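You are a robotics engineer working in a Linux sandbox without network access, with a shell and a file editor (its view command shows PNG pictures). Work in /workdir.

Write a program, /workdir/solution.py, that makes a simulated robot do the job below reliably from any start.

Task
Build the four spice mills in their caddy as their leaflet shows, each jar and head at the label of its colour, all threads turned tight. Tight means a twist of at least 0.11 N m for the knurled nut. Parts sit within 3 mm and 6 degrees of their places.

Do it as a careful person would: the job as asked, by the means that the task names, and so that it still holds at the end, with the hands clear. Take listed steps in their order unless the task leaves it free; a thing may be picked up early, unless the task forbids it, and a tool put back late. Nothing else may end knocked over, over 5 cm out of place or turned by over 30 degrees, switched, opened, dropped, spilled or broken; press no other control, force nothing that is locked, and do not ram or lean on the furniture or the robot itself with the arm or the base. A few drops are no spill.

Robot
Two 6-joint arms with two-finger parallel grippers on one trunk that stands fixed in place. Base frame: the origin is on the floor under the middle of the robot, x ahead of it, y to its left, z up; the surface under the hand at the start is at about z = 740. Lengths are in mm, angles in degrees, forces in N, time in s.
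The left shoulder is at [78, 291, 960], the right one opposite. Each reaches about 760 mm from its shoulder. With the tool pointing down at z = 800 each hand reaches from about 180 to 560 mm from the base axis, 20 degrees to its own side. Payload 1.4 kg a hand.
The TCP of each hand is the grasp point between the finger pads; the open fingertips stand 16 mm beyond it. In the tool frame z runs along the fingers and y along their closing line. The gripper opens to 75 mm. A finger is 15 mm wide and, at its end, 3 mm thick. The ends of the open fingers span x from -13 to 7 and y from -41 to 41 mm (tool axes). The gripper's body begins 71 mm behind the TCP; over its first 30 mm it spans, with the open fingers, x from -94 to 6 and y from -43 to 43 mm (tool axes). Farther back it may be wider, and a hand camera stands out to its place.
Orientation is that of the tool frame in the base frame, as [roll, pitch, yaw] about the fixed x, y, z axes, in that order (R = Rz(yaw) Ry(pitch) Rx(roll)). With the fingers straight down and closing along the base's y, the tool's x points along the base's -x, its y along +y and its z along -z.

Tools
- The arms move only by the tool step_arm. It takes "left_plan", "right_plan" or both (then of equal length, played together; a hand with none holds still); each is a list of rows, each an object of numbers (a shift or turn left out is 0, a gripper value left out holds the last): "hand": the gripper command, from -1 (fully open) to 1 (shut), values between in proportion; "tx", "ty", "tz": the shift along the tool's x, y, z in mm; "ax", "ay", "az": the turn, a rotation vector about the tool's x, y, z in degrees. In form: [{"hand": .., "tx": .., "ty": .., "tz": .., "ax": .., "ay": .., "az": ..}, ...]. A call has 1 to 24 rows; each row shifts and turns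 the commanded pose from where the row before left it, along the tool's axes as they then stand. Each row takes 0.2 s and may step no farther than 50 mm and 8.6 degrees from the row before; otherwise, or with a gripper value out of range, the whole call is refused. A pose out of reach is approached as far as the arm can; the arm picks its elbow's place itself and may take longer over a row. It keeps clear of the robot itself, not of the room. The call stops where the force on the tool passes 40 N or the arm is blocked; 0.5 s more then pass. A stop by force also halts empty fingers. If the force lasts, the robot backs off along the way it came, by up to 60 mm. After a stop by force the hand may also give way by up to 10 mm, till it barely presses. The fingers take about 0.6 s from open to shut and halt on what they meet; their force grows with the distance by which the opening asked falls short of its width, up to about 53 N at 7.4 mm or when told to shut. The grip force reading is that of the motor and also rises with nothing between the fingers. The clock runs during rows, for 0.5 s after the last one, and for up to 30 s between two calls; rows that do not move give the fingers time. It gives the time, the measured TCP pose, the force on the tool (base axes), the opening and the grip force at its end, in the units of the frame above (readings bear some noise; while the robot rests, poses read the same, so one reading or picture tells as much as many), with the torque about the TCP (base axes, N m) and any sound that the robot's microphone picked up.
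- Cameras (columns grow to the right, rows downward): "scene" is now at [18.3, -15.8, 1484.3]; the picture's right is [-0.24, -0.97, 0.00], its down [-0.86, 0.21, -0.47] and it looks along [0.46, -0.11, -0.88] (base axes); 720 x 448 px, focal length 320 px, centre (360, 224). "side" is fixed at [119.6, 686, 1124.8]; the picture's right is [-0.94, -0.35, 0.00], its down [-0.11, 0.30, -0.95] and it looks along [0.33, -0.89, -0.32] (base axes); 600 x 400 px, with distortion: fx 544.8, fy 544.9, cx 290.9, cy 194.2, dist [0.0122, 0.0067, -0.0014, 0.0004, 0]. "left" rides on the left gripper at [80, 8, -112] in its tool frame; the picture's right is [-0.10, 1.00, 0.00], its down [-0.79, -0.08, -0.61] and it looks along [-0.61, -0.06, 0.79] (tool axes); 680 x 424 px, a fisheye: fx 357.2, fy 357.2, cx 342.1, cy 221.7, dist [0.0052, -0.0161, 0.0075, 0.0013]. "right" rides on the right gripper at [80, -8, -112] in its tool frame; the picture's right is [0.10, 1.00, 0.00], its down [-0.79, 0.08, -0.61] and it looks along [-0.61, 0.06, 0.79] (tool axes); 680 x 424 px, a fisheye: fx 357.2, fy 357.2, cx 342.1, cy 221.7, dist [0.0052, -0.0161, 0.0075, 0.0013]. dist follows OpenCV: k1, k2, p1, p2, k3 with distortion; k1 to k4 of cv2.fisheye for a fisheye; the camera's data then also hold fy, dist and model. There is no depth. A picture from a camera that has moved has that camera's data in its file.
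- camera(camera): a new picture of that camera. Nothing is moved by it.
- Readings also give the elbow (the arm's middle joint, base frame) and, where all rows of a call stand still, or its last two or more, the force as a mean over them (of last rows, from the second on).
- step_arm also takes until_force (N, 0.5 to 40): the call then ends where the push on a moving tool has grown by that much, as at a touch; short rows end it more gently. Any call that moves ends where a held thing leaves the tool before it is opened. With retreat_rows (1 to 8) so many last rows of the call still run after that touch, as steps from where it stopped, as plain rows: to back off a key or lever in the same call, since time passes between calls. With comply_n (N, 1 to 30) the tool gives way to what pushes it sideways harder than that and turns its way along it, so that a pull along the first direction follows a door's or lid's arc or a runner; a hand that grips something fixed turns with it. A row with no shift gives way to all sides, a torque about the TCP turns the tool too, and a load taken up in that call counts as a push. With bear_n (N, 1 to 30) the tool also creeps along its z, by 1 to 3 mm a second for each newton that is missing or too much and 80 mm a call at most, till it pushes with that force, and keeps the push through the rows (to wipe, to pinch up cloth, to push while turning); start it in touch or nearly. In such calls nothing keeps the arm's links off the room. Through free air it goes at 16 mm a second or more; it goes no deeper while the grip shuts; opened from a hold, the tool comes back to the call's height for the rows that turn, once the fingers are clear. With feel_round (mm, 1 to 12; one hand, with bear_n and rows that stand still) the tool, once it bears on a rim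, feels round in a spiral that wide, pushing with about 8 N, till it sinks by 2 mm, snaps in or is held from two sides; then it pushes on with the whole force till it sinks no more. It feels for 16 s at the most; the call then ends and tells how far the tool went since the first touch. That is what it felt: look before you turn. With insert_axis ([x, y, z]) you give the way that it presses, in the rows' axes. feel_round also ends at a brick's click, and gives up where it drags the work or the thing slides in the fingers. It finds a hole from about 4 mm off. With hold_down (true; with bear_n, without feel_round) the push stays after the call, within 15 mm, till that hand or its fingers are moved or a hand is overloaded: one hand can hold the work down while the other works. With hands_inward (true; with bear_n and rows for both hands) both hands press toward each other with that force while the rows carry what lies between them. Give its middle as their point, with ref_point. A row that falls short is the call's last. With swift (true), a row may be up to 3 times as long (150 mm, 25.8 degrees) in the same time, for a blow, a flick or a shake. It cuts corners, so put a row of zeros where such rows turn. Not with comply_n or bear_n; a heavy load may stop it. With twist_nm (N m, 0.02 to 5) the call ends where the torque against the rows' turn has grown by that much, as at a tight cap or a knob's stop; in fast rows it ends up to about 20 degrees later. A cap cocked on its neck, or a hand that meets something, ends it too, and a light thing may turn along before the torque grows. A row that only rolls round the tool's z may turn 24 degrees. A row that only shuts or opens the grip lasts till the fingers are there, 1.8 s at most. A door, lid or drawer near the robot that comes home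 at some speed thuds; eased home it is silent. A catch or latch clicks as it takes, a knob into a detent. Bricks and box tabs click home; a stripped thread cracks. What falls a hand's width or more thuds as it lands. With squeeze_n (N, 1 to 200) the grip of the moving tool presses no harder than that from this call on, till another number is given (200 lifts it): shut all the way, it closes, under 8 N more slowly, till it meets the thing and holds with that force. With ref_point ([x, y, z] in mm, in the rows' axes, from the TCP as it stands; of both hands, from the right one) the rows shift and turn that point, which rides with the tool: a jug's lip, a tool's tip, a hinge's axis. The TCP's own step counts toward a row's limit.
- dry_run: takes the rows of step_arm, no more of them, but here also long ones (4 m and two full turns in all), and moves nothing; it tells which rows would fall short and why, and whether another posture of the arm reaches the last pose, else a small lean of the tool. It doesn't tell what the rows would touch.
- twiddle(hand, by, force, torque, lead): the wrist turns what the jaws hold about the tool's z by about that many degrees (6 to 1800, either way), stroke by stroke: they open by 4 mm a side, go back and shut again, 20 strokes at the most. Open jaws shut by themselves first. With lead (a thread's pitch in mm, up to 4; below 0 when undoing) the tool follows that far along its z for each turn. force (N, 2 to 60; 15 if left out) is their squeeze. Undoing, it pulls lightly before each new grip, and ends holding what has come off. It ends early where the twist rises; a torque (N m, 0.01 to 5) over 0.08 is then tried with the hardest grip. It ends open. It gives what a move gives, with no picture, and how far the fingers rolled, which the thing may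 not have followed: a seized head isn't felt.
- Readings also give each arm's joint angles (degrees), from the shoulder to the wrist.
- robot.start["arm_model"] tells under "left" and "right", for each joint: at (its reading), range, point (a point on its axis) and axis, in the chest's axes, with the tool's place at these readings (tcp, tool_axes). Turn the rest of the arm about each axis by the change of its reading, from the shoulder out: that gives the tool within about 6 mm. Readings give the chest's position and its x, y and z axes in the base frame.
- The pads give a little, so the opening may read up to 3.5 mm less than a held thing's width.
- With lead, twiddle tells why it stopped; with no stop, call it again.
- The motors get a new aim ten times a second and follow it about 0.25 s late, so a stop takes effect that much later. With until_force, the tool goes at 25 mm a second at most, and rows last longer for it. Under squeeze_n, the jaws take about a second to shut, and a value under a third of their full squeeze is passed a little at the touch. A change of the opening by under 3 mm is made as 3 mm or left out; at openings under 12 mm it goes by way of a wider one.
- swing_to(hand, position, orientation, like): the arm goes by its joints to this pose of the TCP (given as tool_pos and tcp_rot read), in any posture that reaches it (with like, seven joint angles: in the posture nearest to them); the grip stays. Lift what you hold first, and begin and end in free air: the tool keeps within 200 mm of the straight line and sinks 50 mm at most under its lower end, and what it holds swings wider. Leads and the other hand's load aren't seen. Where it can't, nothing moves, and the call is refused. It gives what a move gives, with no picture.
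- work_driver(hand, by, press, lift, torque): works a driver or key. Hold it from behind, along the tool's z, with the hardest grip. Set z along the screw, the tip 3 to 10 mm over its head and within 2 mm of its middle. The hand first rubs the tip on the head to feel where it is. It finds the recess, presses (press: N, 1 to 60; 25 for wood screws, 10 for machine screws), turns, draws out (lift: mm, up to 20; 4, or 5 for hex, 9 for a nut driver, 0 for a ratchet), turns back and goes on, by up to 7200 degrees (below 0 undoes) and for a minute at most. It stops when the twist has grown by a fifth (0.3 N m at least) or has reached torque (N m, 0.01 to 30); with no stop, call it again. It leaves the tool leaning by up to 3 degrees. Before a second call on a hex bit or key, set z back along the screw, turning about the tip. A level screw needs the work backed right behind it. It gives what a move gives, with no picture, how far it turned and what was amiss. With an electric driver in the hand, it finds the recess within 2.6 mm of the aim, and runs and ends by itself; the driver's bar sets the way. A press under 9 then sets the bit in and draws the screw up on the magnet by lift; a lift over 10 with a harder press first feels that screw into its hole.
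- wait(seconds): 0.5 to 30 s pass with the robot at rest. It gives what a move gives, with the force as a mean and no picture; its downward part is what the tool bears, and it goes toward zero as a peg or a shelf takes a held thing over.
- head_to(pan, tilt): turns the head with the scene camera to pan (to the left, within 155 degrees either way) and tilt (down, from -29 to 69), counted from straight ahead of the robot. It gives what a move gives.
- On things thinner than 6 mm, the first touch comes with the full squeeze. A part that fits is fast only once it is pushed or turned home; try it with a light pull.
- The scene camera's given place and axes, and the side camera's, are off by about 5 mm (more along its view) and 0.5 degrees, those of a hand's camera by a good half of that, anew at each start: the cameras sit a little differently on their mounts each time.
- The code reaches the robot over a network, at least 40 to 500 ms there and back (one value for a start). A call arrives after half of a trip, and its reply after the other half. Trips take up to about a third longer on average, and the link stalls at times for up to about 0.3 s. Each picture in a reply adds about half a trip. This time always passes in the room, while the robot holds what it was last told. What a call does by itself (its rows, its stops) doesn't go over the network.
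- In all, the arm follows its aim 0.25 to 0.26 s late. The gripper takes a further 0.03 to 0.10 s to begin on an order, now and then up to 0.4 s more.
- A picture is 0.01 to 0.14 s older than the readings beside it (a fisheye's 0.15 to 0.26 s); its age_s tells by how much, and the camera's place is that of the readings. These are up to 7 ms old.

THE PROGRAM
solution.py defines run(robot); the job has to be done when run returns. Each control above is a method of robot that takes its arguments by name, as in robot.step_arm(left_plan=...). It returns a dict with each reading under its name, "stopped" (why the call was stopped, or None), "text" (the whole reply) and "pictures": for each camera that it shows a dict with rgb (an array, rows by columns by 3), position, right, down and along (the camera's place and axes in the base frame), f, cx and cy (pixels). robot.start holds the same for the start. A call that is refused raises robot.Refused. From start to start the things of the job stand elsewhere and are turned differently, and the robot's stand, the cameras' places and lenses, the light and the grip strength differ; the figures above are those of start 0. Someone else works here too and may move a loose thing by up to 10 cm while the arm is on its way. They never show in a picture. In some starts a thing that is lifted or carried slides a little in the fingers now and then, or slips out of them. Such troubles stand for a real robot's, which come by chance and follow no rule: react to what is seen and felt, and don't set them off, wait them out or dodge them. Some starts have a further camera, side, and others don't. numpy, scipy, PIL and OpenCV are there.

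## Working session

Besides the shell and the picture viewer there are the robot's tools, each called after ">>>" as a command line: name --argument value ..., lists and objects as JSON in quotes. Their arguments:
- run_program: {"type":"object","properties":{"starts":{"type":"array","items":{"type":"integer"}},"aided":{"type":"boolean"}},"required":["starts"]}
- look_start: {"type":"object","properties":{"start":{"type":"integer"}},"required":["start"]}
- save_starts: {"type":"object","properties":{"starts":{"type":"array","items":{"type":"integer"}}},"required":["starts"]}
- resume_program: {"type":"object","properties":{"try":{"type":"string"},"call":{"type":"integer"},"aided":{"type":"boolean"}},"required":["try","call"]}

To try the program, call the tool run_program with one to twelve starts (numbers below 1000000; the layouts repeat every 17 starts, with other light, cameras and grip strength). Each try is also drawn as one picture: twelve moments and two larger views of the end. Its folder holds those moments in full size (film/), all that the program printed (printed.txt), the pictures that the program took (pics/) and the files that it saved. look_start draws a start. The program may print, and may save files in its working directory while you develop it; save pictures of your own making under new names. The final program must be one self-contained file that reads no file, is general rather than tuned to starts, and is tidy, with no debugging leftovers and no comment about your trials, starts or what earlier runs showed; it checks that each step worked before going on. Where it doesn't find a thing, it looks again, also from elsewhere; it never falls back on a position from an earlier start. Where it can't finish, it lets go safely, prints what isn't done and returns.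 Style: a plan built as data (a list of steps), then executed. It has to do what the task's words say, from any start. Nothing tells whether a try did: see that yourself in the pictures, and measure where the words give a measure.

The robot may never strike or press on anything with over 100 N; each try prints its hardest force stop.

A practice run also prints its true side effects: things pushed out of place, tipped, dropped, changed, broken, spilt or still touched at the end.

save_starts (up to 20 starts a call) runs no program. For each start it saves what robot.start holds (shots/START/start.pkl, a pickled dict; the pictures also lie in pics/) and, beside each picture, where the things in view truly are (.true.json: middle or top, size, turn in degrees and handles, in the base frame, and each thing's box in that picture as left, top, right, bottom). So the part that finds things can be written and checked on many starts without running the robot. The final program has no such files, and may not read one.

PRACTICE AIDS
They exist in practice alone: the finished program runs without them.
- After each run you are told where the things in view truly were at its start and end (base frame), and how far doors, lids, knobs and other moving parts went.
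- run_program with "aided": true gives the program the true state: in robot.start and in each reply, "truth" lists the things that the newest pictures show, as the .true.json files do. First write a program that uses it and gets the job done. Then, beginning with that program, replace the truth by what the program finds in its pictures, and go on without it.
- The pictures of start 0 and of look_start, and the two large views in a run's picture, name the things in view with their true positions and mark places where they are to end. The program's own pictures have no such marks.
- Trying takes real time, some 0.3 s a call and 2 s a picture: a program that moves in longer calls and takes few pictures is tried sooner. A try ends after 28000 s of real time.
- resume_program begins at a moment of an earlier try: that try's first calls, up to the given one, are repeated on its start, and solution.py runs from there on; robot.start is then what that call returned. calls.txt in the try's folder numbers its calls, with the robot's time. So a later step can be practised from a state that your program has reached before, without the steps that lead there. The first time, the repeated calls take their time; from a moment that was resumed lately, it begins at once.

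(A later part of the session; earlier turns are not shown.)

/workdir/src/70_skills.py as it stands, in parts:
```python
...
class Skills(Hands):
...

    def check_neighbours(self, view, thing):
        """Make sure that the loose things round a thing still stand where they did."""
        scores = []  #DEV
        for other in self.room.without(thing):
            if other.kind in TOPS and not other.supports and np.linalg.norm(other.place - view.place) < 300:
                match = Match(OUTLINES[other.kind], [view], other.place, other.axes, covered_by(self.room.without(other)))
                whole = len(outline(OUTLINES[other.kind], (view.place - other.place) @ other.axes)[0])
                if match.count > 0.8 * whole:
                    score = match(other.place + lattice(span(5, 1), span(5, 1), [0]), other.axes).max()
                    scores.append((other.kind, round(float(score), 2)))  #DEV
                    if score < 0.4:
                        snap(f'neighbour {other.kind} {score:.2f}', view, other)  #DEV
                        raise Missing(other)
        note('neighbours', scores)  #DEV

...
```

>>> run_program --starts '[19,20,21,22,23,24,25,26]'

```text
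start 19: the program ran to its end; ended at 3207 s after 1330 calls; force stops 0; side effects: none; picture: runs/022_start19/film.png
truly, at the start (base frame, mm): sea salt mill jar middle [369.0, 230.0, 800.0], turned -165.0 degrees; grinding ring middle [497.0, 143.0, 748.0], turned -157.0 degrees; grinding cone middle [538.0, 33.0, 753.0], turned -177.0 degrees; blue mill head middle [450.0, -376.0, 755.0], turned 143.0 degrees; pink salt mill jar middle [411.0, 152.0, 800.0], turned 157.0 degrees; grinding ring middle [320.0, -44.0, 748.0], turned 82.0 degrees; grinding cone middle [314.0, 9.0, 753.0], turned -162.0 degrees; red mill head middle [345.0, -249.0, 755.0], turned -139.0 degrees; pepper mill jar middle [551.0, 221.0, 800.0], turned 40.0 degrees; grinding ring middle [278.0, 204.0, 748.0], turned 2.0 degrees; grinding cone middle [374.0, 73.0, 753.0], turned -110.0 degrees; black mill head middle [333.0, -391.0, 755.0], turned 69.0 degrees; dill seed mill jar middle [303.0, 73.0, 800.0], turned -88.0 degrees; grinding ring middle [385.0, -177.0, 748.0], turned -67.0 degrees; grinding cone middle [317.0, -176.0, 753.0], turned -3.0 degrees; green mill head middle [470.0, -295.0, 755.0], turned -81.0 degrees
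truly, at the end (base frame, mm): sea salt mill jar middle [475.0, 40.0, 812.0], turned 178.0 degrees; grinding ring middle [475.0, 40.0, 845.0], turned -169.0 degrees; grinding cone middle [475.0, 40.0, 850.0], turned 149.0 degrees; blue mill head middle [475.0, 40.0, 850.0], turned -146.0 degrees; pink salt mill jar middle [374.0, -172.0, 762.0], turned -110.0 degrees; grinding ring middle [360.0, -213.0, 759.0], turned -21.0 degrees; grinding cone middle [475.0, -193.0, 850.0], turned 142.0 degrees; red mill head middle [360.0, -212.0, 763.0], turned 162.0 degrees; pepper mill jar middle [475.0, -116.0, 812.0], turned 88.0 degrees; grinding ring middle [475.0, -116.0, 845.0], turned -37.0 degrees; grinding cone middle [362.0, -209.0, 762.0], turned 161.0 degrees; black mill head middle [475.0, -116.0, 850.0], turned 119.0 degrees; dill seed mill jar middle [475.0, -194.0, 812.0], turned 178.0 degrees; grinding ring middle [475.0, -194.0, 845.0], turned -81.0 degrees; grinding cone middle [475.0, -116.0, 850.0], turned -10.0 degrees; green mill head middle [476.0, -194.0, 850.0], turned -65.0 degrees
mount: the fingers do not get down to the ring
mount: the red jar is not where it was
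mount: the red jar is not where it was
mount: the fingers do not get down to the cone
mount: a pose lies out of the right arm's reach
mount: a pose lies out of the left arm's reach
mount: a pose lies out of the right arm's reach
mount: the fingers did not get hold of the nut
mount: the red head is not where it was
mount: a pose lies out of the right arm's reach
mount: the right arm has no free way
mount: the right arm was stopped: stopped in row 24 (right hand): the held thing left the tool; the commanded pose is now the measured one
mount: the left arm was stopped: left hand out of reach, approached as far as the arm can
mount: the nut cannot be found
Not done: 1

start 20: the program ran to its end; ended at 1041 s after 483 calls; force stops 0; side effects: none; picture: runs/022_start20/film.png
truly, at the start (base frame, mm): sea salt mill jar middle [422.0, 143.0, 800.0], turned 80.0 degrees; grinding ring middle [620.0, 40.0, 748.0], turned -88.0 degrees; grinding cone middle [408.0, -339.0, 753.0], turned 151.0 degrees; blue mill head middle [715.0, -457.0, 755.0], turned -18.0 degrees; pink salt mill jar middle [537.0, 77.0, 800.0], turned 5.0 degrees; grinding ring middle [687.0, 133.0, 748.0], turned 143.0 degrees; grinding cone middle [372.0, 54.0, 753.0], turned 146.0 degrees; red mill head middle [432.0, -410.0, 755.0], turned 168.0 degrees; pepper mill jar middle [579.0, 164.0, 800.0], turned -89.0 degrees; grinding ring middle [413.0, -262.0, 748.0], turned 3.0 degrees; grinding cone middle [453.0, -345.0, 753.0], turned -119.0 degrees; black mill head middle [393.0, -509.0, 755.0], turned 12.0 degrees; dill seed mill jar middle [434.0, 60.0, 800.0], turned -81.0 degrees; grinding ring middle [626.0, -413.0, 748.0], turned -48.0 degrees; grinding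 cone middle [415.0, -21.0, 753.0], turned 178.0 degrees; green mill head middle [521.0, -400.0, 755.0], turned -157.0 degrees
truly, at the end (base frame, mm): sea salt mill jar middle [574.0, -60.0, 812.0], turned 1.0 degrees; grinding ring middle [621.0, 39.0, 748.0], turned -88.0 degrees; grinding cone middle [408.0, -339.0, 753.0], turned 151.0 degrees; blue mill head middle [715.0, -457.0, 755.0], turned -18.0 degrees; pink salt mill jar middle [575.0, -139.0, 812.0], turned 0.0 degrees; grinding ring middle [721.0, 124.0, 748.0], turned 149.0 degrees; grinding cone middle [372.0, 54.0, 753.0], turned 146.0 degrees; red mill head middle [432.0, -410.0, 755.0], turned 168.0 degrees; pepper mill jar middle [576.0, -216.0, 812.0], turned -90.0 degrees; grinding ring middle [576.0, -216.0, 845.0], turned 23.0 degrees; grinding cone middle [453.0, -345.0, 753.0], turned -119.0 degrees; black mill head middle [393.0, -509.0, 755.0], turned 12.0 degrees; dill seed mill jar middle [575.0, -293.0, 812.0], turned -180.0 degrees; grinding ring middle [576.0, -138.0, 845.0], turned -43.0 degrees; grinding cone middle [415.0, -21.0, 753.0], turned 178.0 degrees; green mill head middle [521.0, -400.0, 755.0], turned -157.0 degrees
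mount: the fingers do not get down to the green jar
mount: something lies under the jar
mount: the left arm was stopped: stopped in row 8 (left hand): the held thing left the tool; the commanded pose is now the measured one
mount: the fingers do not get down to the ring
mount: the fingers did not get hold of the ring
mount: the fingers did not get hold of the ring
mount: the ring is not where it was
mount: the fingers do not get down to the ring
mount: the fingers did not get hold of the ring
mount: the ring is not where it was
mount: the fingers did not get hold of the ring
Not done: 14

start 21: the program ran to its end; ended at 2801 s after 1208 calls; force stops 0; side effects: none; picture: runs/022_start21/film.png
truly, at the start (base frame, mm): sea salt mill jar middle [316.0, 284.0, 800.0], turned -82.0 degrees; grinding ring middle [385.0, 291.0, 748.0], turned -137.0 degrees; grinding cone middle [248.0, 294.0, 753.0], turned -148.0 degrees; blue mill head middle [478.0, -317.0, 755.0], turned 157.0 degrees; pink salt mill jar middle [436.0, 175.0, 800.0], turned -95.0 degrees; grinding ring middle [268.0, -96.0, 748.0], turned -115.0 degrees; grinding cone middle [236.0, 245.0, 753.0], turned 98.0 degrees; red mill head middle [307.0, -225.0, 755.0], turned -88.0 degrees; pepper mill jar middle [519.0, 289.0, 800.0], turned -60.0 degrees; grinding ring middle [288.0, -14.0, 748.0], turned 128.0 degrees; grinding cone middle [317.0, 93.0, 753.0], turned -103.0 degrees; black mill head middle [285.0, -323.0, 755.0], turned 49.0 degrees; dill seed mill jar middle [297.0, 195.0, 800.0], turned -72.0 degrees; grinding ring middle [338.0, -105.0, 748.0], turned -84.0 degrees; grinding cone middle [335.0, -158.0, 753.0], turned 166.0 degrees; green mill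 head middle [390.0, -293.0, 755.0], turned -109.0 degrees
truly, at the end (base frame, mm): sea salt mill jar middle [425.0, 91.0, 812.0], turned -90.0 degrees; grinding ring middle [425.0, 12.0, 845.0], turned -77.0 degrees; grinding cone middle [425.0, 90.0, 850.0], turned -112.0 degrees; blue mill head middle [425.0, 91.0, 850.0], turned 158.0 degrees; pink salt mill jar middle [425.0, 13.0, 812.0], turned -90.0 degrees; grinding ring middle [425.0, 91.0, 845.0], turned -85.0 degrees; red mill head middle [425.0, 12.0, 850.0], turned -73.0 degrees; pepper mill jar middle [425.0, -66.0, 812.0], turned -92.0 degrees; grinding ring middle [425.0, -66.0, 845.0], turned 108.0 degrees; grinding cone middle [285.0, 59.0, 762.0], turned 149.0 degrees; black mill head middle [425.0, -66.0, 850.0], turned 23.0 degrees; dill seed mill jar middle [266.0, 26.0, 762.0], turned 149.0 degrees; grinding ring middle [287.0, 62.0, 758.0], turned 132.0 degrees; grinding cone middle [426.0, -66.0, 850.0], turned 128.0 degrees; green mill head middle [288.0, 64.0, 762.0], turned 149.0 degrees; knurled nut middle [218.0, -308.0, 746.0], turned 3.0 degrees
mount: the cone is not where it was
mount: the blue head sticks on its way in
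mount: the right arm was stopped: stopped in row 12 (right hand): the held thing left the tool; the commanded pose is now the measured one
mount: the green head is not where it was
mount: the right arm was stopped: stopped in row 16 (right hand): the held thing left the tool; the commanded pose is now the measured one
mount: the nut cannot be found
mount: the right arm was stopped: stopped in row 14 (right hand): the arm was blocked; the commanded pose is now the measured one
mount: the nut cannot be found
mount: the nut cannot be found
mount: the right arm was stopped: stopped in row 15 (right hand): the arm was blocked (forearm on something outside); the commanded pose is now the measured one
Not done: 3

start 22: the program ran to its end; ended at 2433 s after 1071 calls; force stops 0; side effects: none; picture: runs/022_start22/film.png
truly, at the start (base frame, mm): sea salt mill jar middle [338.0, 116.0, 800.0], turned -8.0 degrees; grinding ring middle [542.0, -146.0, 748.0], turned 88.0 degrees; grinding cone middle [404.0, 175.0, 753.0], turned -75.0 degrees; blue mill head middle [518.0, -461.0, 755.0], turned -143.0 degrees; pink salt mill jar middle [416.0, 61.0, 800.0], turned -125.0 degrees; grinding ring middle [323.0, -277.0, 748.0], turned 119.0 degrees; grinding cone middle [508.0, 136.0, 753.0], turned 52.0 degrees; red mill head middle [339.0, -346.0, 755.0], turned 79.0 degrees; pepper mill jar middle [604.0, 136.0, 800.0], turned 154.0 degrees; grinding ring middle [524.0, 53.0, 748.0], turned -142.0 degrees; grinding cone middle [376.0, -180.0, 753.0], turned -19.0 degrees; black mill head middle [281.0, -476.0, 755.0], turned -32.0 degrees; dill seed mill jar middle [313.0, 33.0, 800.0], turned -94.0 degrees; grinding ring middle [590.0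, -470.0, 748.0], turned 131.0 degrees; grinding cone middle [282.0, 128.0, 753.0], turned 100.0 degrees; green mill head middle [408.0, -415.0, 755.0], turned -88.0 degrees
truly, at the end (base frame, mm): sea salt mill jar middle [476.0, -60.0, 812.0], turned -90.0 degrees; grinding ring middle [475.0, -138.0, 845.0], turned 123.0 degrees; grinding cone middle [475.0, -294.0, 850.0], turned -129.0 degrees; blue mill head middle [475.0, -60.0, 850.0], turned -85.0 degrees; pink salt mill jar middle [475.0, -138.0, 812.0], turned 178.0 degrees; grinding ring middle [475.0, -216.0, 845.0], turned 178.0 degrees; grinding cone middle [475.0, -60.0, 850.0], turned 29.0 degrees; red mill head middle [475.0, -138.0, 850.0], turned 164.0 degrees; pepper mill jar middle [475.0, -216.0, 812.0], turned 88.0 degrees; grinding ring middle [475.0, -60.0, 845.0], turned -159.0 degrees; grinding cone middle [475.0, -138.0, 850.0], turned -20.0 degrees; black mill head middle [475.0, -216.0, 850.0], turned -58.0 degrees; dill seed mill jar middle [475.0, -294.0, 812.0], turned 178.0 degrees; grinding ring middle [475.0, -294.0, 845.0], turned 152.0 degrees; grinding cone middle [475.0, -216.0, 850.0], turned 40.0 degrees; green mill head middle [475.0, -294.0, 850.0], turned -70.0 degrees
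mount: the fingers do not get down to the red jar
mount: the ring is not where it was
mount: no arm can take the nut
mount: no arm can take the nut
mount: no arm can take the nut
mount: no arm can take the nut
mount: no arm can take the nut
mount: no arm can take the nut
mount: no arm can take the nut
Not done: 1

start 23: the program ran to its end; ended at 2647 s after 1226 calls; force stops 0; side effects: none; picture: runs/022_start23/film.png
truly, at the start (base frame, mm): sea salt mill jar middle [311.0, 209.0, 800.0], turned 124.0 degrees; grinding ring middle [456.0, 251.0, 748.0], turned -163.0 degrees; grinding cone middle [542.0, 172.0, 753.0], turned -147.0 degrees; blue mill head middle [525.0, -304.0, 755.0], turned -18.0 degrees; pink salt mill jar middle [408.0, 130.0, 800.0], turned -127.0 degrees; grinding ring middle [475.0, 154.0, 748.0], turned -168.0 degrees; grinding cone middle [430.0, 196.0, 753.0], turned 84.0 degrees; red mill head middle [308.0, -178.0, 755.0], turned 156.0 degrees; pepper mill jar middle [544.0, 258.0, 800.0], turned -154.0 degrees; grinding ring middle [351.0, -99.0, 748.0], turned -115.0 degrees; grinding cone middle [386.0, 4.0, 753.0], turned -25.0 degrees; black mill head middle [331.0, -333.0, 755.0], turned 43.0 degrees; dill seed mill jar middle [317.0, 110.0, 800.0], turned 171.0 degrees; grinding ring middle [296.0, -13.0, 748.0], turned -160.0 degrees; grinding cone middle [271.0, -247.0, 753.0], turned 43.0 degrees; green mill head middle [431.0, -286.0, 755.0], turned -75.0 degrees
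truly, at the end (base frame, mm): sea salt mill jar middle [475.0, 40.0, 812.0], turned 180.0 degrees; grinding ring middle [475.0, -37.0, 845.0], turned 129.0 degrees; grinding cone middle [475.0, -38.0, 850.0], turned -118.0 degrees; blue mill head middle [475.0, 40.0, 850.0], turned 29.0 degrees; pink salt mill jar middle [475.0, -37.0, 812.0], turned -90.0 degrees; grinding ring middle [475.0, 39.0, 845.0], turned -131.0 degrees; grinding cone middle [475.0, 39.0, 850.0], turned 76.0 degrees; red mill head middle [474.0, -37.0, 850.0], turned 157.0 degrees; pepper mill jar middle [474.0, -116.0, 812.0], turned 90.0 degrees; grinding ring middle [474.0, -195.0, 845.0], turned -137.0 degrees; grinding cone middle [475.0, -195.0, 850.0], turned -86.0 degrees; black mill head middle [474.0, -117.0, 850.0], turned 92.0 degrees; dill seed mill jar middle [475.0, -194.0, 812.0], turned 90.0 degrees; grinding ring middle [474.0, -117.0, 845.0], turned 172.0 degrees; grinding cone middle [474.0, -116.0, 850.0], turned 25.0 degrees; green mill head middle [475.0, -195.0, 850.0], turned -61.0 degrees
mount: the fingers do not get down to the red jar
mount: the left arm was stopped: stopped in row 9 (left hand): the held thing left the tool; the commanded pose is now the measured one
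mount: the black jar is not where it was
mount: the fingers do not get down to the black jar
mount: the fingers do not get down to the black jar
mount: the fingers do not get down to the black jar
mount: the fingers do not get down to the black jar
mount: the fingers do not get down to the ring
mount: the fingers do not get down to the ring
mount: the fingers do not get down to the ring
mount: the fingers do not get down to the ring
mount: the cone is not where it was
mount: the fingers do not get down to the nut
mount: a pose lies out of the right arm's reach
mount: the nut cannot be found
mount: the nut cannot be found
mount: the nut cannot be found
mount: the nut cannot be found
mount: the nut cannot be found
Not done: 4

start 24: the program ran to its end; ended at 529 s after 206 calls; force stops 0; side effects: none; picture: runs/022_start24/film.png
truly, at the start (base frame, mm): sea salt mill jar middle [295.0, 196.0, 800.0], turned -137.0 degrees; grinding ring middle [377.0, -160.0, 748.0], turned -5.0 degrees; grinding cone middle [530.0, 168.0, 753.0], turned 139.0 degrees; blue mill head middle [613.0, -415.0, 755.0], turned -100.0 degrees; pink salt mill jar middle [528.0, 102.0, 800.0], turned -168.0 degrees; grinding ring middle [459.0, 102.0, 748.0], turned 60.0 degrees; grinding cone middle [290.0, -176.0, 753.0], turned -180.0 degrees; red mill head middle [276.0, -356.0, 755.0], turned -8.0 degrees; pepper mill jar middle [635.0, 143.0, 800.0], turned -9.0 degrees; grinding ring middle [338.0, -305.0, 748.0], turned -172.0 degrees; grinding cone middle [541.0, -134.0, 753.0], turned 103.0 degrees; black mill head middle [321.0, -437.0, 755.0], turned 112.0 degrees; dill seed mill jar middle [369.0, 104.0, 800.0], turned 120.0 degrees; grinding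 ring middle [380.0, -253.0, 748.0], turned 93.0 degrees; grinding cone middle [306.0, -236.0, 753.0], turned 22.0 degrees; green mill head middle [436.0, -352.0, 755.0], turned -50.0 degrees
truly, at the end (base frame, mm): sea salt mill jar middle [475.0, -9.0, 812.0], turned -90.0 degrees; grinding ring middle [377.0, -160.0, 748.0], turned -5.0 degrees; grinding cone middle [530.0, 168.0, 753.0], turned 139.0 degrees; blue mill head middle [613.0, -415.0, 755.0], turned -100.0 degrees; pink salt mill jar middle [474.0, -89.0, 812.0], turned -180.0 degrees; grinding ring middle [459.0, 102.0, 748.0], turned 60.0 degrees; grinding cone middle [290.0, -176.0, 753.0], turned -180.0 degrees; red mill head middle [276.0, -356.0, 755.0], turned -8.0 degrees; pepper mill jar middle [635.0, 143.0, 800.0], turned -9.0 degrees; grinding ring middle [338.0, -305.0, 748.0], turned -172.0 degrees; grinding cone middle [370.0, 6.0, 753.0], turned 152.0 degrees; black mill head middle [321.0, -437.0, 755.0], turned 112.0 degrees; dill seed mill jar middle [475.0, -244.0, 812.0], turned 91.0 degrees; grinding ring middle [380.0, -253.0, 748.0], turned 93.0 degrees; grinding cone middle [306.0, -236.0, 753.0], turned 22.0 degrees; green mill head middle [436.0, -352.0, 755.0], turned -50.0 degrees
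mount: the fingers do not get down to the red jar
mount: no arm can take the black jar
mount: no arm can take the black jar
mount: no arm can take the black jar
mount: no arm can take the black jar
mount: no arm can take the black jar
mount: no arm can take the black jar
mount: no arm can take the black jar
Not done: 17

start 25: the program ran to its end; ended at 2828 s after 1198 calls; force stops 0; side effects: none; picture: runs/022_start25/film.png
truly, at the start (base frame, mm): sea salt mill jar middle [302.0, 111.0, 800.0], turned -84.0 degrees; grinding ring middle [321.0, 217.0, 748.0], turned 81.0 degrees; grinding cone middle [431.0, 180.0, 753.0], turned -174.0 degrees; blue mill head middle [480.0, -359.0, 755.0], turned 22.0 degrees; pink salt mill jar middle [446.0, 123.0, 800.0], turned -99.0 degrees; grinding ring middle [248.0, 211.0, 748.0], turned 30.0 degrees; grinding cone middle [327.0, -343.0, 753.0], turned -36.0 degrees; red mill head middle [285.0, -292.0, 755.0], turned -90.0 degrees; pepper mill jar middle [503.0, 203.0, 800.0], turned -77.0 degrees; grinding ring middle [249.0, -150.0, 748.0], turned 178.0 degrees; grinding cone middle [488.0, 38.0, 753.0], turned 105.0 degrees; black mill head middle [256.0, -358.0, 755.0], turned 100.0 degrees; dill seed mill jar middle [294.0, 38.0, 800.0], turned -2.0 degrees; grinding ring middle [321.0, -172.0, 748.0], turned -85.0 degrees; grinding cone middle [293.0, -31.0, 753.0], turned 115.0 degrees; green mill head middle [348.0, -282.0, 755.0], turned 10.0 degrees
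truly, at the end (base frame, mm): sea salt mill jar middle [425.0, 40.0, 812.0], turned 178.0 degrees; grinding ring middle [425.0, 40.0, 845.0], turned 117.0 degrees; blue mill head middle [425.0, 41.0, 850.0], turned 98.0 degrees; pink salt mill jar middle [425.0, -38.0, 812.0], turned -92.0 degrees; grinding ring middle [425.0, -194.0, 845.0], turned -25.0 degrees; grinding cone middle [425.0, -194.0, 850.0], turned -35.0 degrees; red mill head middle [425.0, -37.0, 850.0], turned 145.0 degrees; pepper mill jar middle [425.0, -116.0, 812.0], turned -92.0 degrees; grinding ring middle [425.0, -38.0, 845.0], turned -163.0 degrees; grinding cone middle [425.0, -38.0, 850.0], turned 111.0 degrees; black mill head middle [425.0, -116.0, 850.0], turned -154.0 degrees; dill seed mill jar middle [425.0, -194.0, 812.0], turned -92.0 degrees; grinding ring middle [425.0, -116.0, 845.0], turned -102.0 degrees; grinding cone middle [425.0, -116.0, 850.0], turned 88.0 degrees; green mill head middle [425.0, -194.0, 850.0], turned 17.0 degrees; knurled nut middle [425.0, 40.0, 872.0], turned -142.0 degrees
mount: the fingers do not get down to the blue jar
mount: the ring is not where it was
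done

start 26: the program ran to its end; ended at 973 s after 434 calls; force stops 0; side effects: jj leaflet was pushed out of place; picture: runs/022_start26/film.png
truly, at the start (base frame, mm): sea salt mill jar middle [399.0, 97.0, 800.0], turned -145.0 degrees; grinding ring middle [365.0, -60.0, 748.0], turned -170.0 degrees; grinding cone middle [287.0, -223.0, 753.0], turned 40.0 degrees; blue mill head middle [562.0, -541.0, 755.0], turned -62.0 degrees; pink salt mill jar middle [475.0, -20.0, 800.0], turned -97.0 degrees; grinding ring middle [380.0, -196.0, 748.0], turned 63.0 degrees; grinding cone middle [298.0, -177.0, 753.0], turned -104.0 degrees; red mill head middle [372.0, -340.0, 755.0], turned -45.0 degrees; pepper mill jar middle [539.0, 73.0, 800.0], turned -33.0 degrees; grinding ring middle [367.0, -257.0, 748.0], turned -99.0 degrees; grinding cone middle [618.0, 35.0, 753.0], turned -105.0 degrees; black mill head middle [346.0, -513.0, 755.0], turned -65.0 degrees; dill seed mill jar middle [303.0, 20.0, 800.0], turned -172.0 degrees; grinding ring middle [305.0, -288.0, 748.0], turned 17.0 degrees; grinding cone middle [390.0, -149.0, 753.0], turned 168.0 degrees; green mill head middle [419.0, -455.0, 755.0], turned -88.0 degrees
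truly, at the end (base frame, mm): sea salt mill jar middle [475.0, -110.0, 812.0], turned -180.0 degrees; grinding ring middle [476.0, -189.0, 845.0], turned 167.0 degrees; grinding cone middle [474.0, -110.0, 850.0], turned 22.0 degrees; blue mill head middle [562.0, -541.0, 755.0], turned -62.0 degrees; pink salt mill jar middle [476.0, -189.0, 812.0], turned -90.0 degrees; grinding ring middle [474.0, -344.0, 845.0], turned -20.0 degrees; grinding cone middle [475.0, -345.0, 850.0], turned -141.0 degrees; red mill head middle [372.0, -340.0, 755.0], turned -45.0 degrees; pepper mill jar middle [476.0, -266.0, 812.0], turned -90.0 degrees; grinding ring middle [475.0, -110.0, 845.0], turned -97.0 degrees; grinding cone middle [618.0, 35.0, 753.0], turned -105.0 degrees; black mill head middle [346.0, -513.0, 755.0], turned -65.0 degrees; dill seed mill jar middle [475.0, -345.0, 812.0], turned 90.0 degrees; grinding ring middle [475.0, -266.0, 845.0], turned -22.0 degrees; grinding cone middle [475.0, -188.0, 850.0], turned 155.0 degrees; green mill head middle [419.0, -455.0, 755.0], turned -88.0 degrees
mount: the ring is not where it was
mount: the cone is not where it was
mount: no loose cone was found
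mount: no loose cone was found
mount: no loose cone was found
mount: no loose cone was found
mount: no loose cone was found
mount: no loose cone was found
mount: no loose cone was found
Not done: 9
```

```bash
cd /workdir
cat > dev/lg.sh <<'E'
#!/bin/bash
# lg.sh RUN first last : log lines between two calls
awk -v a=$2 -v b=$3 '{n=substr($1,2,length($1)-2)+0; if(n>=a&&n<=b)print}' /workdir/runs/$1/log.txt | grep -v "neighbours" | cut -c1-${4:-170}
E
chmod +x dev/lg.sh; for s in 19 20 21 22 23 24 25 26; do echo "== $s $(tail -1 runs/022_start$s/log.txt | cut -c1-100)"; grep "TROUBLE" runs/022_start$s/log.txt | cut -c1-60 | uniq -f1 | sed 's/TROUBLE //' | tr '\n' ';'; echo; done
```

```text
== 19 [1327] GAVE UP the nut cannot be found
[300] the fingers do not get down to the ring;[338] the red jar is not where it was;[452] the fingers do not get down to the cone;[879] a pose lies out of the right arm's reach;[899] a pose lies out of the left arm's reach;[926] a pose lies out of the right arm's reach;[1135] the fingers did not get hold of the nut;[1166] the red head is not where it was;[1171] a pose lies out of the right arm's reach;[1173] the right arm has no free way;[1180] the right arm was stopped: stopped in row 24 ;[1247] the left arm was stopped: left hand out of re;[1327] the nut cannot be found;
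== 20 [479] GAVE UP the fingers did not get hold of the ring
[101] the fingers do not get down to the green jar;[233] something lies under the jar;[259] the left arm was stopped: stopped in row 8 (le;[364] the fingers do not get down to the ring;[399] the fingers did not get hold of the ring;[416] the ring is not where it was;[442] the fingers do not get down to the ring;[456] the fingers did not get hold of the ring;[460] the ring is not where it was;[479] the fingers did not get hold of the ring;
== 21 [1206] GAVE UP the right arm was stopped: stopped in row 15 (right hand): the arm was blocked (forea
[350] the cone is not where it was;[614] the blue head sticks on its way in;[620] the right arm was stopped: stopped in row 12 (;[841] the green head is not where it was;[865] the right arm was stopped: stopped in row 16 (;[939] the nut cannot be found;[994] the right arm was stopped: stopped in row 14 (;[1073] the nut cannot be found;[1206] the right arm was stopped: stopped in row 15 ;
== 22 [1068] GAVE UP no arm can take the nut
[118] the fingers do not get down to the red jar;[278] the ring is not where it was;[1062] no arm can take the nut;
== 23 [1224] GAVE UP the nut cannot be found
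[157] the fingers do not get down to the red jar;[203] the left arm was stopped: stopped in row 9 (le;[220] the black jar is not where it was;[268] the fingers do not get down to the black jar;[353] the fingers do not get down to the ring;[559] the cone is not where it was;[808] the fingers do not get down to the nut;[850] a pose lies out of the right arm's reach;[930] the nut cannot be found;
== 24 [204] GAVE UP no arm can take the black jar
[164] the fingers do not get down to the red jar;[198] no arm can take the black jar;
== 25 [1198] DONE robot time 2827.7 real 3557
[174] the fingers do not get down to the blue jar;[278] the ring is not where it was;
== 26 [432] GAVE UP no loose cone was found
[275] the ring is not where it was;[396] the cone is not where it was;[426] no loose cone was found;
```

View /workdir/runs/022_start25/film.png

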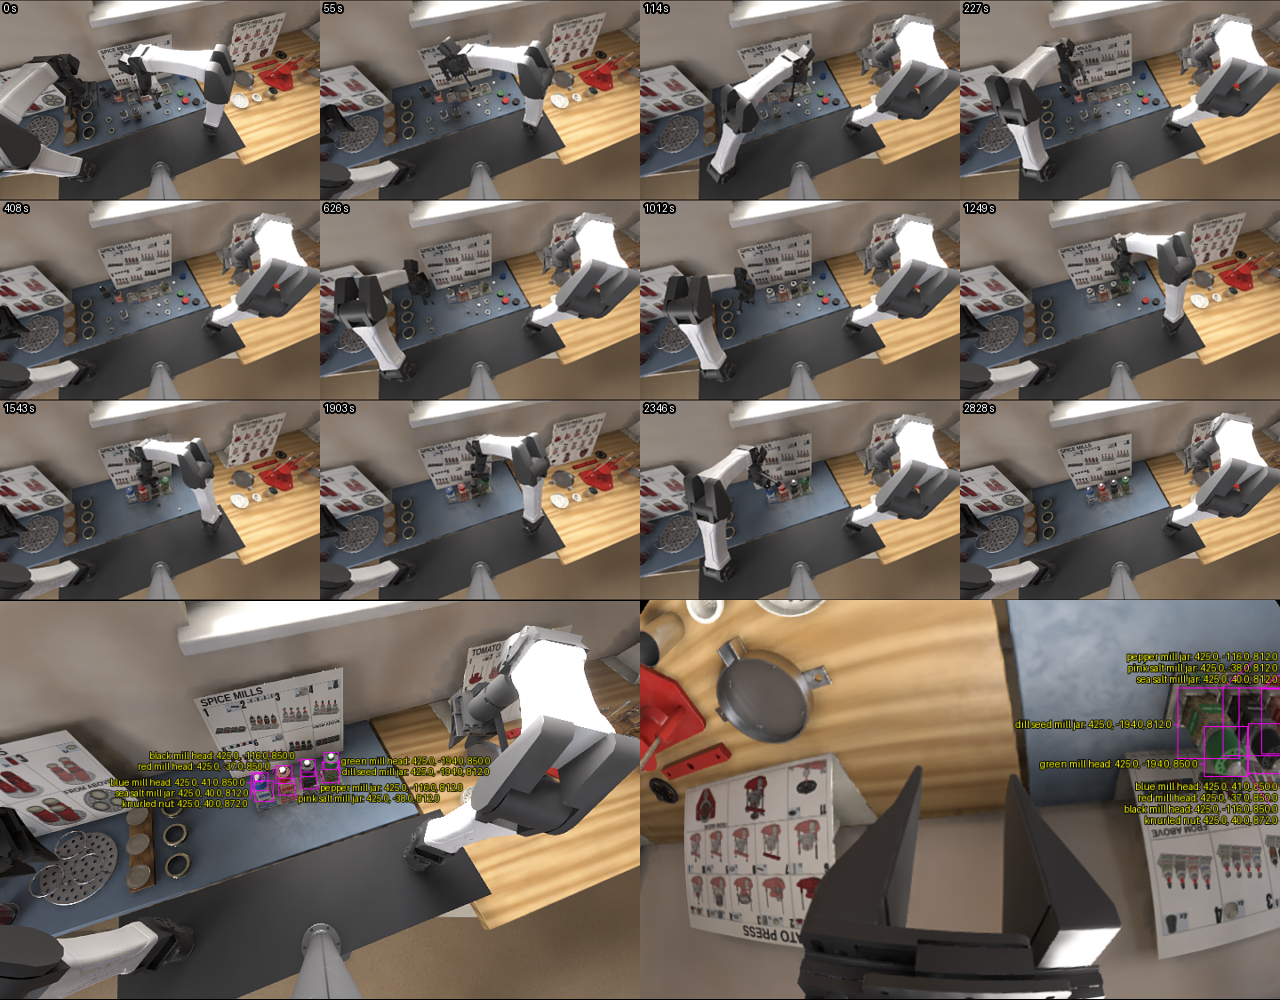

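```bash
cd /workdir && grep "STEP" runs/022_start25/log.txt | awk '{print $1,$3,$(NF-2),$NF}' | tr '\n' ';'; echo; awk '/STEP 21 /,/STEP 23 /' runs/022_start25/log.txt | grep -v "neighb\|spot black\|spot red\|spot green\|spot blue" | cut -c1-190
```

```text
[0] 0 0.0 0;[85] 1 240.1 317;[106] 2 274.9 442;[136] 3 390.0 492;[136] 4 390.0 511;[165] 5 407.9 559;[165] 6 407.9 578;[227] 7 596.6 679;[227] 8 596.6 693;[273] 9 615.8 774;[322] 10 615.8 859;[345] 11 878.9 902;[372] 12 934.3 943;[399] 13 940.1 981;[425] 14 940.1 1028;[453] 15 1111.6 1075;[475] 16 1157.6 1116;[496] 17 1199.7 1155;[522] 18 1253.4 1200;[544] 19 1302.1 1241;[568] 20 1354.0 1286;[594] 21 1409.0 1327;[627] 22 1481.9 1416;[743] 23 1754.6 1843;[775] 24 1824.8 1923;[890] 25 2094.7 2372;[928] 26 2107.4 2461;[1047] 27 2107.4 2927;[1080] 28 2543.9 3014;[1196] 29 2819.2 3553;
[594] STEP 21 ('mount', 'nut', 1) robot time 1409.0 real 1327
[594] CARRY nut [ 448.75 -272.    740.  ] to black right lean 10 [(7, 85.0, 1.4), (98, 45.0, 0.6)] 180 
[596] spot nut [ 0.41  0.76 -0.  ] -0.0 1.25
[598] spot nut [-0.78 -0.17 -0.  ] 0.0 1.45
[600] spot nut [0.82 0.02 0.  ] 0.0 1.31
[602] take miss [ 0.22  0.19  0.5   0.09  0.21 -0.91] F[0.5 0.6 1.4] Mz0.0 w39.1 g0.1 
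[603] shut F[0.1 0.1 5.3] Mz0.0 w21.4 g15.9 
[605] lifted [ 0.33  0.   19.07] F[-0.7  0.3 -1.4] Mz0.05 w21.4 g15.2 
[607] load nut [-0.34  0.12  0.09] [ 0.01 -1.2   0.  ] 1.17 21.4
[610] load nut [-0.18 -0.03 -0.05] [-0.02 -0.72 -0.  ] 1.41 21.4
[612] load nut [-0.1   0.11  0.05] [-0.01 -0.66  0.  ] 1.43 21.4
[613] lower 10.3 (0, 0) [ 1.53  1.2  11.15] F[-0.7  0.3  0.1] Mz0.02 w21.4 g15.5 
[614] lower 8.8 (0, 0) [-1.64 -0.86  7.26] F[-0.1 -0.6  1.1] Mz-0.03 w21.4 g15.5 
[615] lower 7.8 (0, 0) [0.06 0.04 4.63] F[-1.2  0.1  2.5] Mz-0.03 w21.4 g15.3 
[616] lower 3.3 (0, 0) [0.17 0.15 4.54] F[-1.4 -1.2  3.5] Mz-0.03 w21.4 g15.7 
[617] lower 1.3 (0, 0) [0.26 0.15 4.45] F[ 0.  -0.5  5.8] Mz0.0 w21.4 g15.7 
[618] load nut [-0.52  0.01 -0.02] [ 0.   -1.09  0.  ] 1.15 21.4
[618] nut offset [ 0.35 -0.77  4.55]
[620] first turn [-0.26 -3.02  4.05] F[3.1 0.3 1.5] Mz0.05 w21.4 g15.5 
[621] load nut [-0.15  0.1   0.23] [ 0.04 -0.6   0.  ] 1.46 21.4
[621] nut offset [-0.53 -0.19  3.85]
[626] seating nut [-0.08 -0.02 -1.77] height 3.23 slant 0.2 score 1.21
[627] STEP 22 ('tighten',) robot time 1481.9 real 1416
[627] TIGHTEN right lean 5 98 arc 180 0.6
[629] seating nut [-0.07 -0.02 -0.52] height 2.7 slant 0.1 score 1.34
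[632] seating nut [-0.1  -0.01  0.69] height 3.39 slant 0.2 score 1.06
[638] stroke 3.39 30 twists [0.06] held [-1.4   0.   -0.33] [ 0.13 -2.39 -0.59] F[ 2.7  1.5 -0.5] Mz0.05 w21.1 g25.8  F[ 4.  -0.1  0.6] Mz0.06 w21.1 g25.6 
[642] seating nut [0.1  0.03 0.41] height 3.8 slant 0.1 score 0.99
[648] stroke 3.8 30 twists [0.04] held [-0.22  0.    1.76] [ 1.43  0.81 -0.51] F[-1.6 -1.   2.9] Mz-0.02 w21.1 g28.4  F[3.8 1.1 0.2] Mz0.04 w21.1 g27.9 
[652] seating nut [ 0.02  0.01 -0.16] height 3.64 slant 0.0 score 1.17
[658] stroke 3.64 30 twists [0.02] held [0.43 0.   1.96] [ 0.18 -0.22 -0.69] F[ 4.3  2.8 -0.8] Mz-0.03 w21.1 g28.6  F[ 3.2  2.1 -1. ] Mz0.02 w21.1 g28.6 
[662] seating nut [ 0.11  0.02 -0.78] height 2.86 slant 0.2 score 1.2
[667] stroke 2.86 30 twists [0.02] held [-0.26  0.   -0.38] [-0.16 -0.3  -0.31] F[-0.9 -0.9  3.6] Mz0.03 w21.1 g28.7  F[2.8 1.  0. ] Mz0.02 w21.1 g29.0 
[671] seating nut [ 0.08  0.02 -0.16] height 2.7 slant 0.0 score 1.34
[677] stroke 2.7 30 twists [0.04] held [-0.93  0.    0.48] [ 1.01  1.36 -0.36] F[0.  0.4 2.4] Mz0.03 w21.1 g28.7  F[3.4 1.1 0.6] Mz0.04 w21.1 g27.8 
[681] seating nut [ 0.04  0.02 -0.64] height 2.06 slant 0.1 score 1.2
[687] stroke 2.06 30 twists [0.05] held [0.2  0.   2.19] [ 0.69 -0.22 -0.4 ] F[2.5 0.6 0.3] Mz0.03 w20.7 g28.1  F[ 4.1  1.3 -0.3] Mz0.05 w20.7 g28.6 
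[691] seating nut [-0.03 -0.   -0.31] height 1.75 slant 0.1 score 1.15
[697] stroke 1.75 30 twists [0.02] held [0.25 0.   2.07] [ 0.07  0.17 -0.48] F[2.9 1.5 0.1] Mz0.0 w20.7 g28.6  F[ 3.   1.4 -0.1] Mz0.02 w20.7 g28.5 
[701] seating nut [-0.01 -0.   -0.87] height 0.88 slant 0.1 score 1.18
[711] stroke 0.88 30 twists [0.01, 0.03, 0.04, 0.04, 0.03, 0.04] held [ 0.72  0.   -1.  ] [ 0.92  0.45 -0.28] F[2.1 0.6 0.5] Mz-0.03 w21.1 g26.6  F[2.7 1.6 0.8] Mz0.04 w20.7 g26.4 
[715] seating nut [ 0.16  0.03 -0.75] height 0.12 slant 0.1 score 1.11
[724] stroke 0.12 30 twists [0.05, 0.02, 0.06, 0.05, 0.08, 0.05] held [0.69 0.   1.38] [ 1.41 -0.   -0.4 ] F[-0.5 -0.7  4.5] Mz-0.03 w20.7 g28.2  F[ 3.8  1.6 -0.1] Mz0.05 w20.7 g28.5 
[728] seating nut [ 0.06  0.02 -0.07] height 0.06 slant 0.1 score 1.19
[738] stroke 0.06 30 twists [0.04, 0.05, 0.05, 0.09, 0.31, 0.23] held [0.8  0.   1.46] [ 0.11  1.51 -0.12] F[3.  1.4 0. ] Mz0.07 w20.7 g29.0  F[ 2.7  1.8 -0.4] Mz0.23 w20.7 g28.7 
[742] seating nut [ 0.    0.01 -0.19] height -0.14 slant 0.2 score 1.36
[743] STEP 23 ('mount', 'nut', 2) robot time 1754.6 real 1843
```

```bash
cd /workdir && dev/lg.sh 022_start19 850 935 150 | grep -v "spot [bgr]\|load nut"; echo ...; dev/lg.sh 022_start19 1100 1182 150 | grep -v "load nut"
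```

```text
[852] stroke 0.41 30 twists [0.05, 0.06, 0.06, 0.07, 0.2, 0.2] held [-0.04 -0.    0.75] [-0.65  1.7  -0.34] F[ 2.8 -0.5  0.1] Mz0.07 w20.7 g27.5  F[ 4
[856] seating nut [-0.16  0.02 -0.38] height 0.03 slant 0.2 score 1.36
[864] stroke 0.03 30 twists [0.18, 0.2, 0.28, 0.28] held [-0.41 -0.    1.85] [-1.88  0.31  0.06] F[ 3.4  1.  -0.1] Mz0.06 w20.7 g27.0  F[ 6.   1.5 -0.
[867] seating nut [-0.1   0.02  0.02] height 0.04 slant 0.2 score 1.39
[868] STEP 25 ('mount', 'nut', 3) robot time 1998.0 real 2341
[868] CARRY nut [364.5   -2.25 740.  ] to red right lean 15 [(45, 45.0, 1.5), (105, 45.0, 1.2)] 165 
[870] spot nut [ 0.11  0.16 -0.  ] -0.0 1.47
[872] spot nut [ 0.46  0.79 -0.  ] 0.0 1.29
[875] take miss [-0.21 -0.91  0.28 -0.86  0.01  0.63] F[ 2.6  2.1 -0.7] Mz0.04 w37.7 g0.1 
[876] shut F[0.7 1.5 0. ] Mz0.01 w21.1 g15.6 
[877] lifted [-1.04  0.   20.39] F[ 0.1 -0.4 -2.3] Mz-0.01 w21.1 g15.8 
[879] TROUBLE a pose lies out of the right arm's reach
[884] lower 4.5 (0, 0) [-1.14 -1.19  3.18] F[-0.4  0.2  0.9] Mz0.0 w21.1 g15.9 
[885] lower 3 (0, 0) [-0.06  0.2   3.25] F[1.  1.5 2. ] Mz-0.02 w21.1 g16.1 
[886] lower -1 (0, 0) [-1.17 -0.75 -0.52] F[-1.3 -0.7  3.8] Mz-0.02 w21.1 g16.0 
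[888] CARRY nut [360.   0. 740.] to blue left lean 15 [(-45, 45.0, 1.5), (22, 45.0, 1.8)] 135 
[892] spot nut [-2.27 -1.77 -0.  ] -0.0 1.34
[894] spot nut [ 0.43 -1.19  0.  ] 0.0 1.26
[895] take miss [ 0.19 -1.13  0.26 -0.23  0.25  0.24] F[-0.4  0.4  0.9] Mz0.03 w37.7 g0.0 
[896] shut F[-1.3 -0.4  3.4] Mz0.01 w21.1 g15.8 
[897] lifted [ 1.4   0.   19.78] F[-0.4 -0.1 -1.4] Mz-0.04 w21.1 g15.5 
[899] TROUBLE a pose lies out of the left arm's reach
[906] lower 4.5 (0, 0) [ 0.92 -0.44  6.  ] F[-0.6 -0.5 -0.9] Mz0.0 w21.1 g15.1 
[907] lower 3 (0, 0) [-1.31  1.9   4.84] F[-1.2  2.4  0.4] Mz-0.03 w21.1 g15.5 
[908] lower 2 (0, 0) [ 1.49 -1.41  3.34] F[-3.5  4.4  1. ] Mz-0.02 w21.1 g15.7 
[909] lower -1 (0, 0) [ 0.93 -1.22 -0.17] F[-3.2  4.3 -0.4] Mz0.0 w21.1 g15.4 
[912] CARRY nut [ 360. -100.  740.] to red right lean 10 [(38, 65.0, 1.4), (68, 45.0, 1.5)] 135 
[916] spot nut [1.22 0.38 0.  ] 0.0 1.42
[918] spot nut [-0.23  0.22 -0.  ] 0.0 1.3
[920] spot nut [-0.4   0.31  0.  ] 0.0 1.3
[921] take miss [ 0.31  0.29  0.44 -0.11  0.05  0.67] F[0.4 0.1 1.5] Mz0.0 w39.1 g0.0 
[922] shut F[ 0.7 -0.4  4.5] Mz0.06 w21.1 g14.9 
[924] lifted [-0.19  0.   19.55] F[ 0.7  0.4 -2.1] Mz-0.02 w21.1 g14.6 
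[926] TROUBLE a pose lies out of the right arm's reach
[931] lower 4.5 (0, 0) [-2.45 -1.37  4.33] F[-0.8  0.8  1.3] Mz-0.02 w21.1 g14.4 
[932] lower 3 (0, 0) [-2.03 -1.38  1.83] F[-0.8  0.2  1.6] Mz-0.03 w21.1 g14.6 
[933] lower 2 (0, 0) [ 0.22 -0.51  1.35] F[0.6 1.2 1.4] Mz0.05 w21.1 g14.3 
[934] lower -1 (0, 0) [-0.75 -0.77 -0.94] F[-1.1  0.   3. ] Mz0.03 w21.4 g15.2 
...
[1103] spot blue head [ 0.02 -0.3   0.  ] 0.0 1.63
[1103] seating nut [ 0.03 -0.05 -0.33] height -0.01 slant 0.1 score 0.74
[1111] stroke -0.01 30 twists [0.06, 0.06, 0.04, 0.05, 0.14] held [0.53 0.   0.74] [ 1.09 -0.47 -0.86] F[-0.9  1.7  1.6] Mz0.02 w20.7 g28.2  F[-6.1  1
[1115] spot blue head [ 0.32  0.02 -0.  ] 24.0 1.6
[1115] seating nut [ 0.01 -0.01 -0.78] height -0.79 slant 0.1 score 0.81
[1120] stroke -0.79 40 twists [0.2, 0.38] held [-0.07  0.    0.02] [ 1.27 -1.58 -0.31] F[-1.5  0.7  0.6] Mz-0.05 w20.7 g33.4  F[ 3.3 -3.9  0.5] Mz0.38
[1123] spot blue head [ 0.44 -0.45  0.  ] 0.0 1.61
[1123] seating nut [ 0.    0.01 -0.09] height -0.88 slant 0.1 score 0.83
[1124] STEP 27 ('mount', 'nut', 4) robot time 2220.4 real 3182
[1124] CARRY nut [ 609.   -347.25  740.  ] to red right lean 40 [(60, 65.0, 4.3), (75, 45.0, 3.6)] 128 
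[1128] spot nut [ 0.1  -3.02 -0.  ] 0.0 1.56
[1130] spot nut [-0.06  0.47 -0.  ] 0.0 1.39
[1132] spot nut [-0.82 -2.53 -0.  ] 0.0 0.97
[1134] take miss [-0.22 -0.04 -1.19  1.15 -0.42  0.42] F[-5.7  1.3  0.6] Mz0.05 w36.4 g0.1 
[1135] shut F[-2.7  0.6  1.7] Mz0.02 w0.0 g31.7 
[1135] TROUBLE the fingers did not get hold of the nut
[1138] CARRY nut [ 608.22 -352.33  740.  ] to red right lean 35 [(0, 150.0, 4.1), (105, 45.0, 3.0)] 158 
[1140] spot nut [ 0.07  5.25 -0.  ] -0.0 0.6
[1142] spot nut [ 2.17  3.69 -0.  ] 0.0 1.61
[1144] spot nut [-0.    0.22  0.  ] 0.0 1.14
[1146] take miss [ 0.44 -0.65  1.11 -0.39 -0.1   0.48] F[-0.3  0.2  0.9] Mz-0.01 w38.1 g0.0 
[1147] shut F[-2.1  0.1  2.9] Mz-0.03 w21.1 g15.2 
[1149] lifted [ 5.32  0.   18.17] F[-1.   0.6 -1.7] Mz-0.06 w21.1 g14.7 
[1151] spot red head [-7.73  3.91  0.  ] 0.0 1.66
[1154] spot red head [-0.55  2.03 -0.  ] 0.0 1.42
[1156] spot red head [-0.09 -0.52 -0.  ] -0.0 1.45
[1157] lower 10.3 (0, 0) [-0.02  0.18 12.  ] F[2.4 1.  0.2] Mz-0.02 w21.1 g15.3 
[1158] lower 3.3 (0, 0) [0.21 0.83 7.25] F[3.4 0.8 1.4] Mz0.08 w21.1 g15.0 
[1159] lower 1.3 (0, 0) [0.38 1.25 6.85] F[4.  1.4 2.5] Mz0.06 w21.1 g14.5 
[1160] spot red head [ 0.65 -1.57 -0.  ] 1.5 1.42
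[1160] nut offset [-0.23  2.75  6.93]
[1161] lower 3.3 (0, 0) [-0.08  3.03  6.25] F[3.7 1.4 2.3] Mz0.04 w21.1 g15.3 
[1162] lower 1.3 (0, 0) [0.17 3.62 5.41] F[2.6 1.1 1.8] Mz-0.01 w21.1 g15.5 
[1163] spot red head [-0.95  4.97 -0.  ] 28.5 0.81
[1163] nut offset [-0.83  6.96 -0.24]
[1164] lower 3.3 (1.5, 0) [  1.62 -11.27   4.42] F[ 4.1 -0.1 -3. ] Mz-0.04 w20.7 g14.0 
[1165] lower 1.3 (1.5, 0) [ 0.06 -0.48  1.7 ] F[-2.   0.2  1.1] Mz0.02 w20.7 g14.7 
[1166] spot red head [-2.39  0.46 -0.  ] 25.5 0.47
[1166] TROUBLE the red head is not where it was
[1171] TROUBLE a pose lies out of the right arm's reach
[1173] TIGHT WAY -25.4 least -1.8 at 72 of 89
[1173] TROUBLE the right arm has no free way
[1179] STOP time: 2787.3
[1180] TROUBLE the right arm was stopped: stopped in row 24 (right hand): the held thing left the tool; the commanded pose is now the measured one
[1182] TIGHT WAY -4.7 least 19.3 at 6 of 88
```

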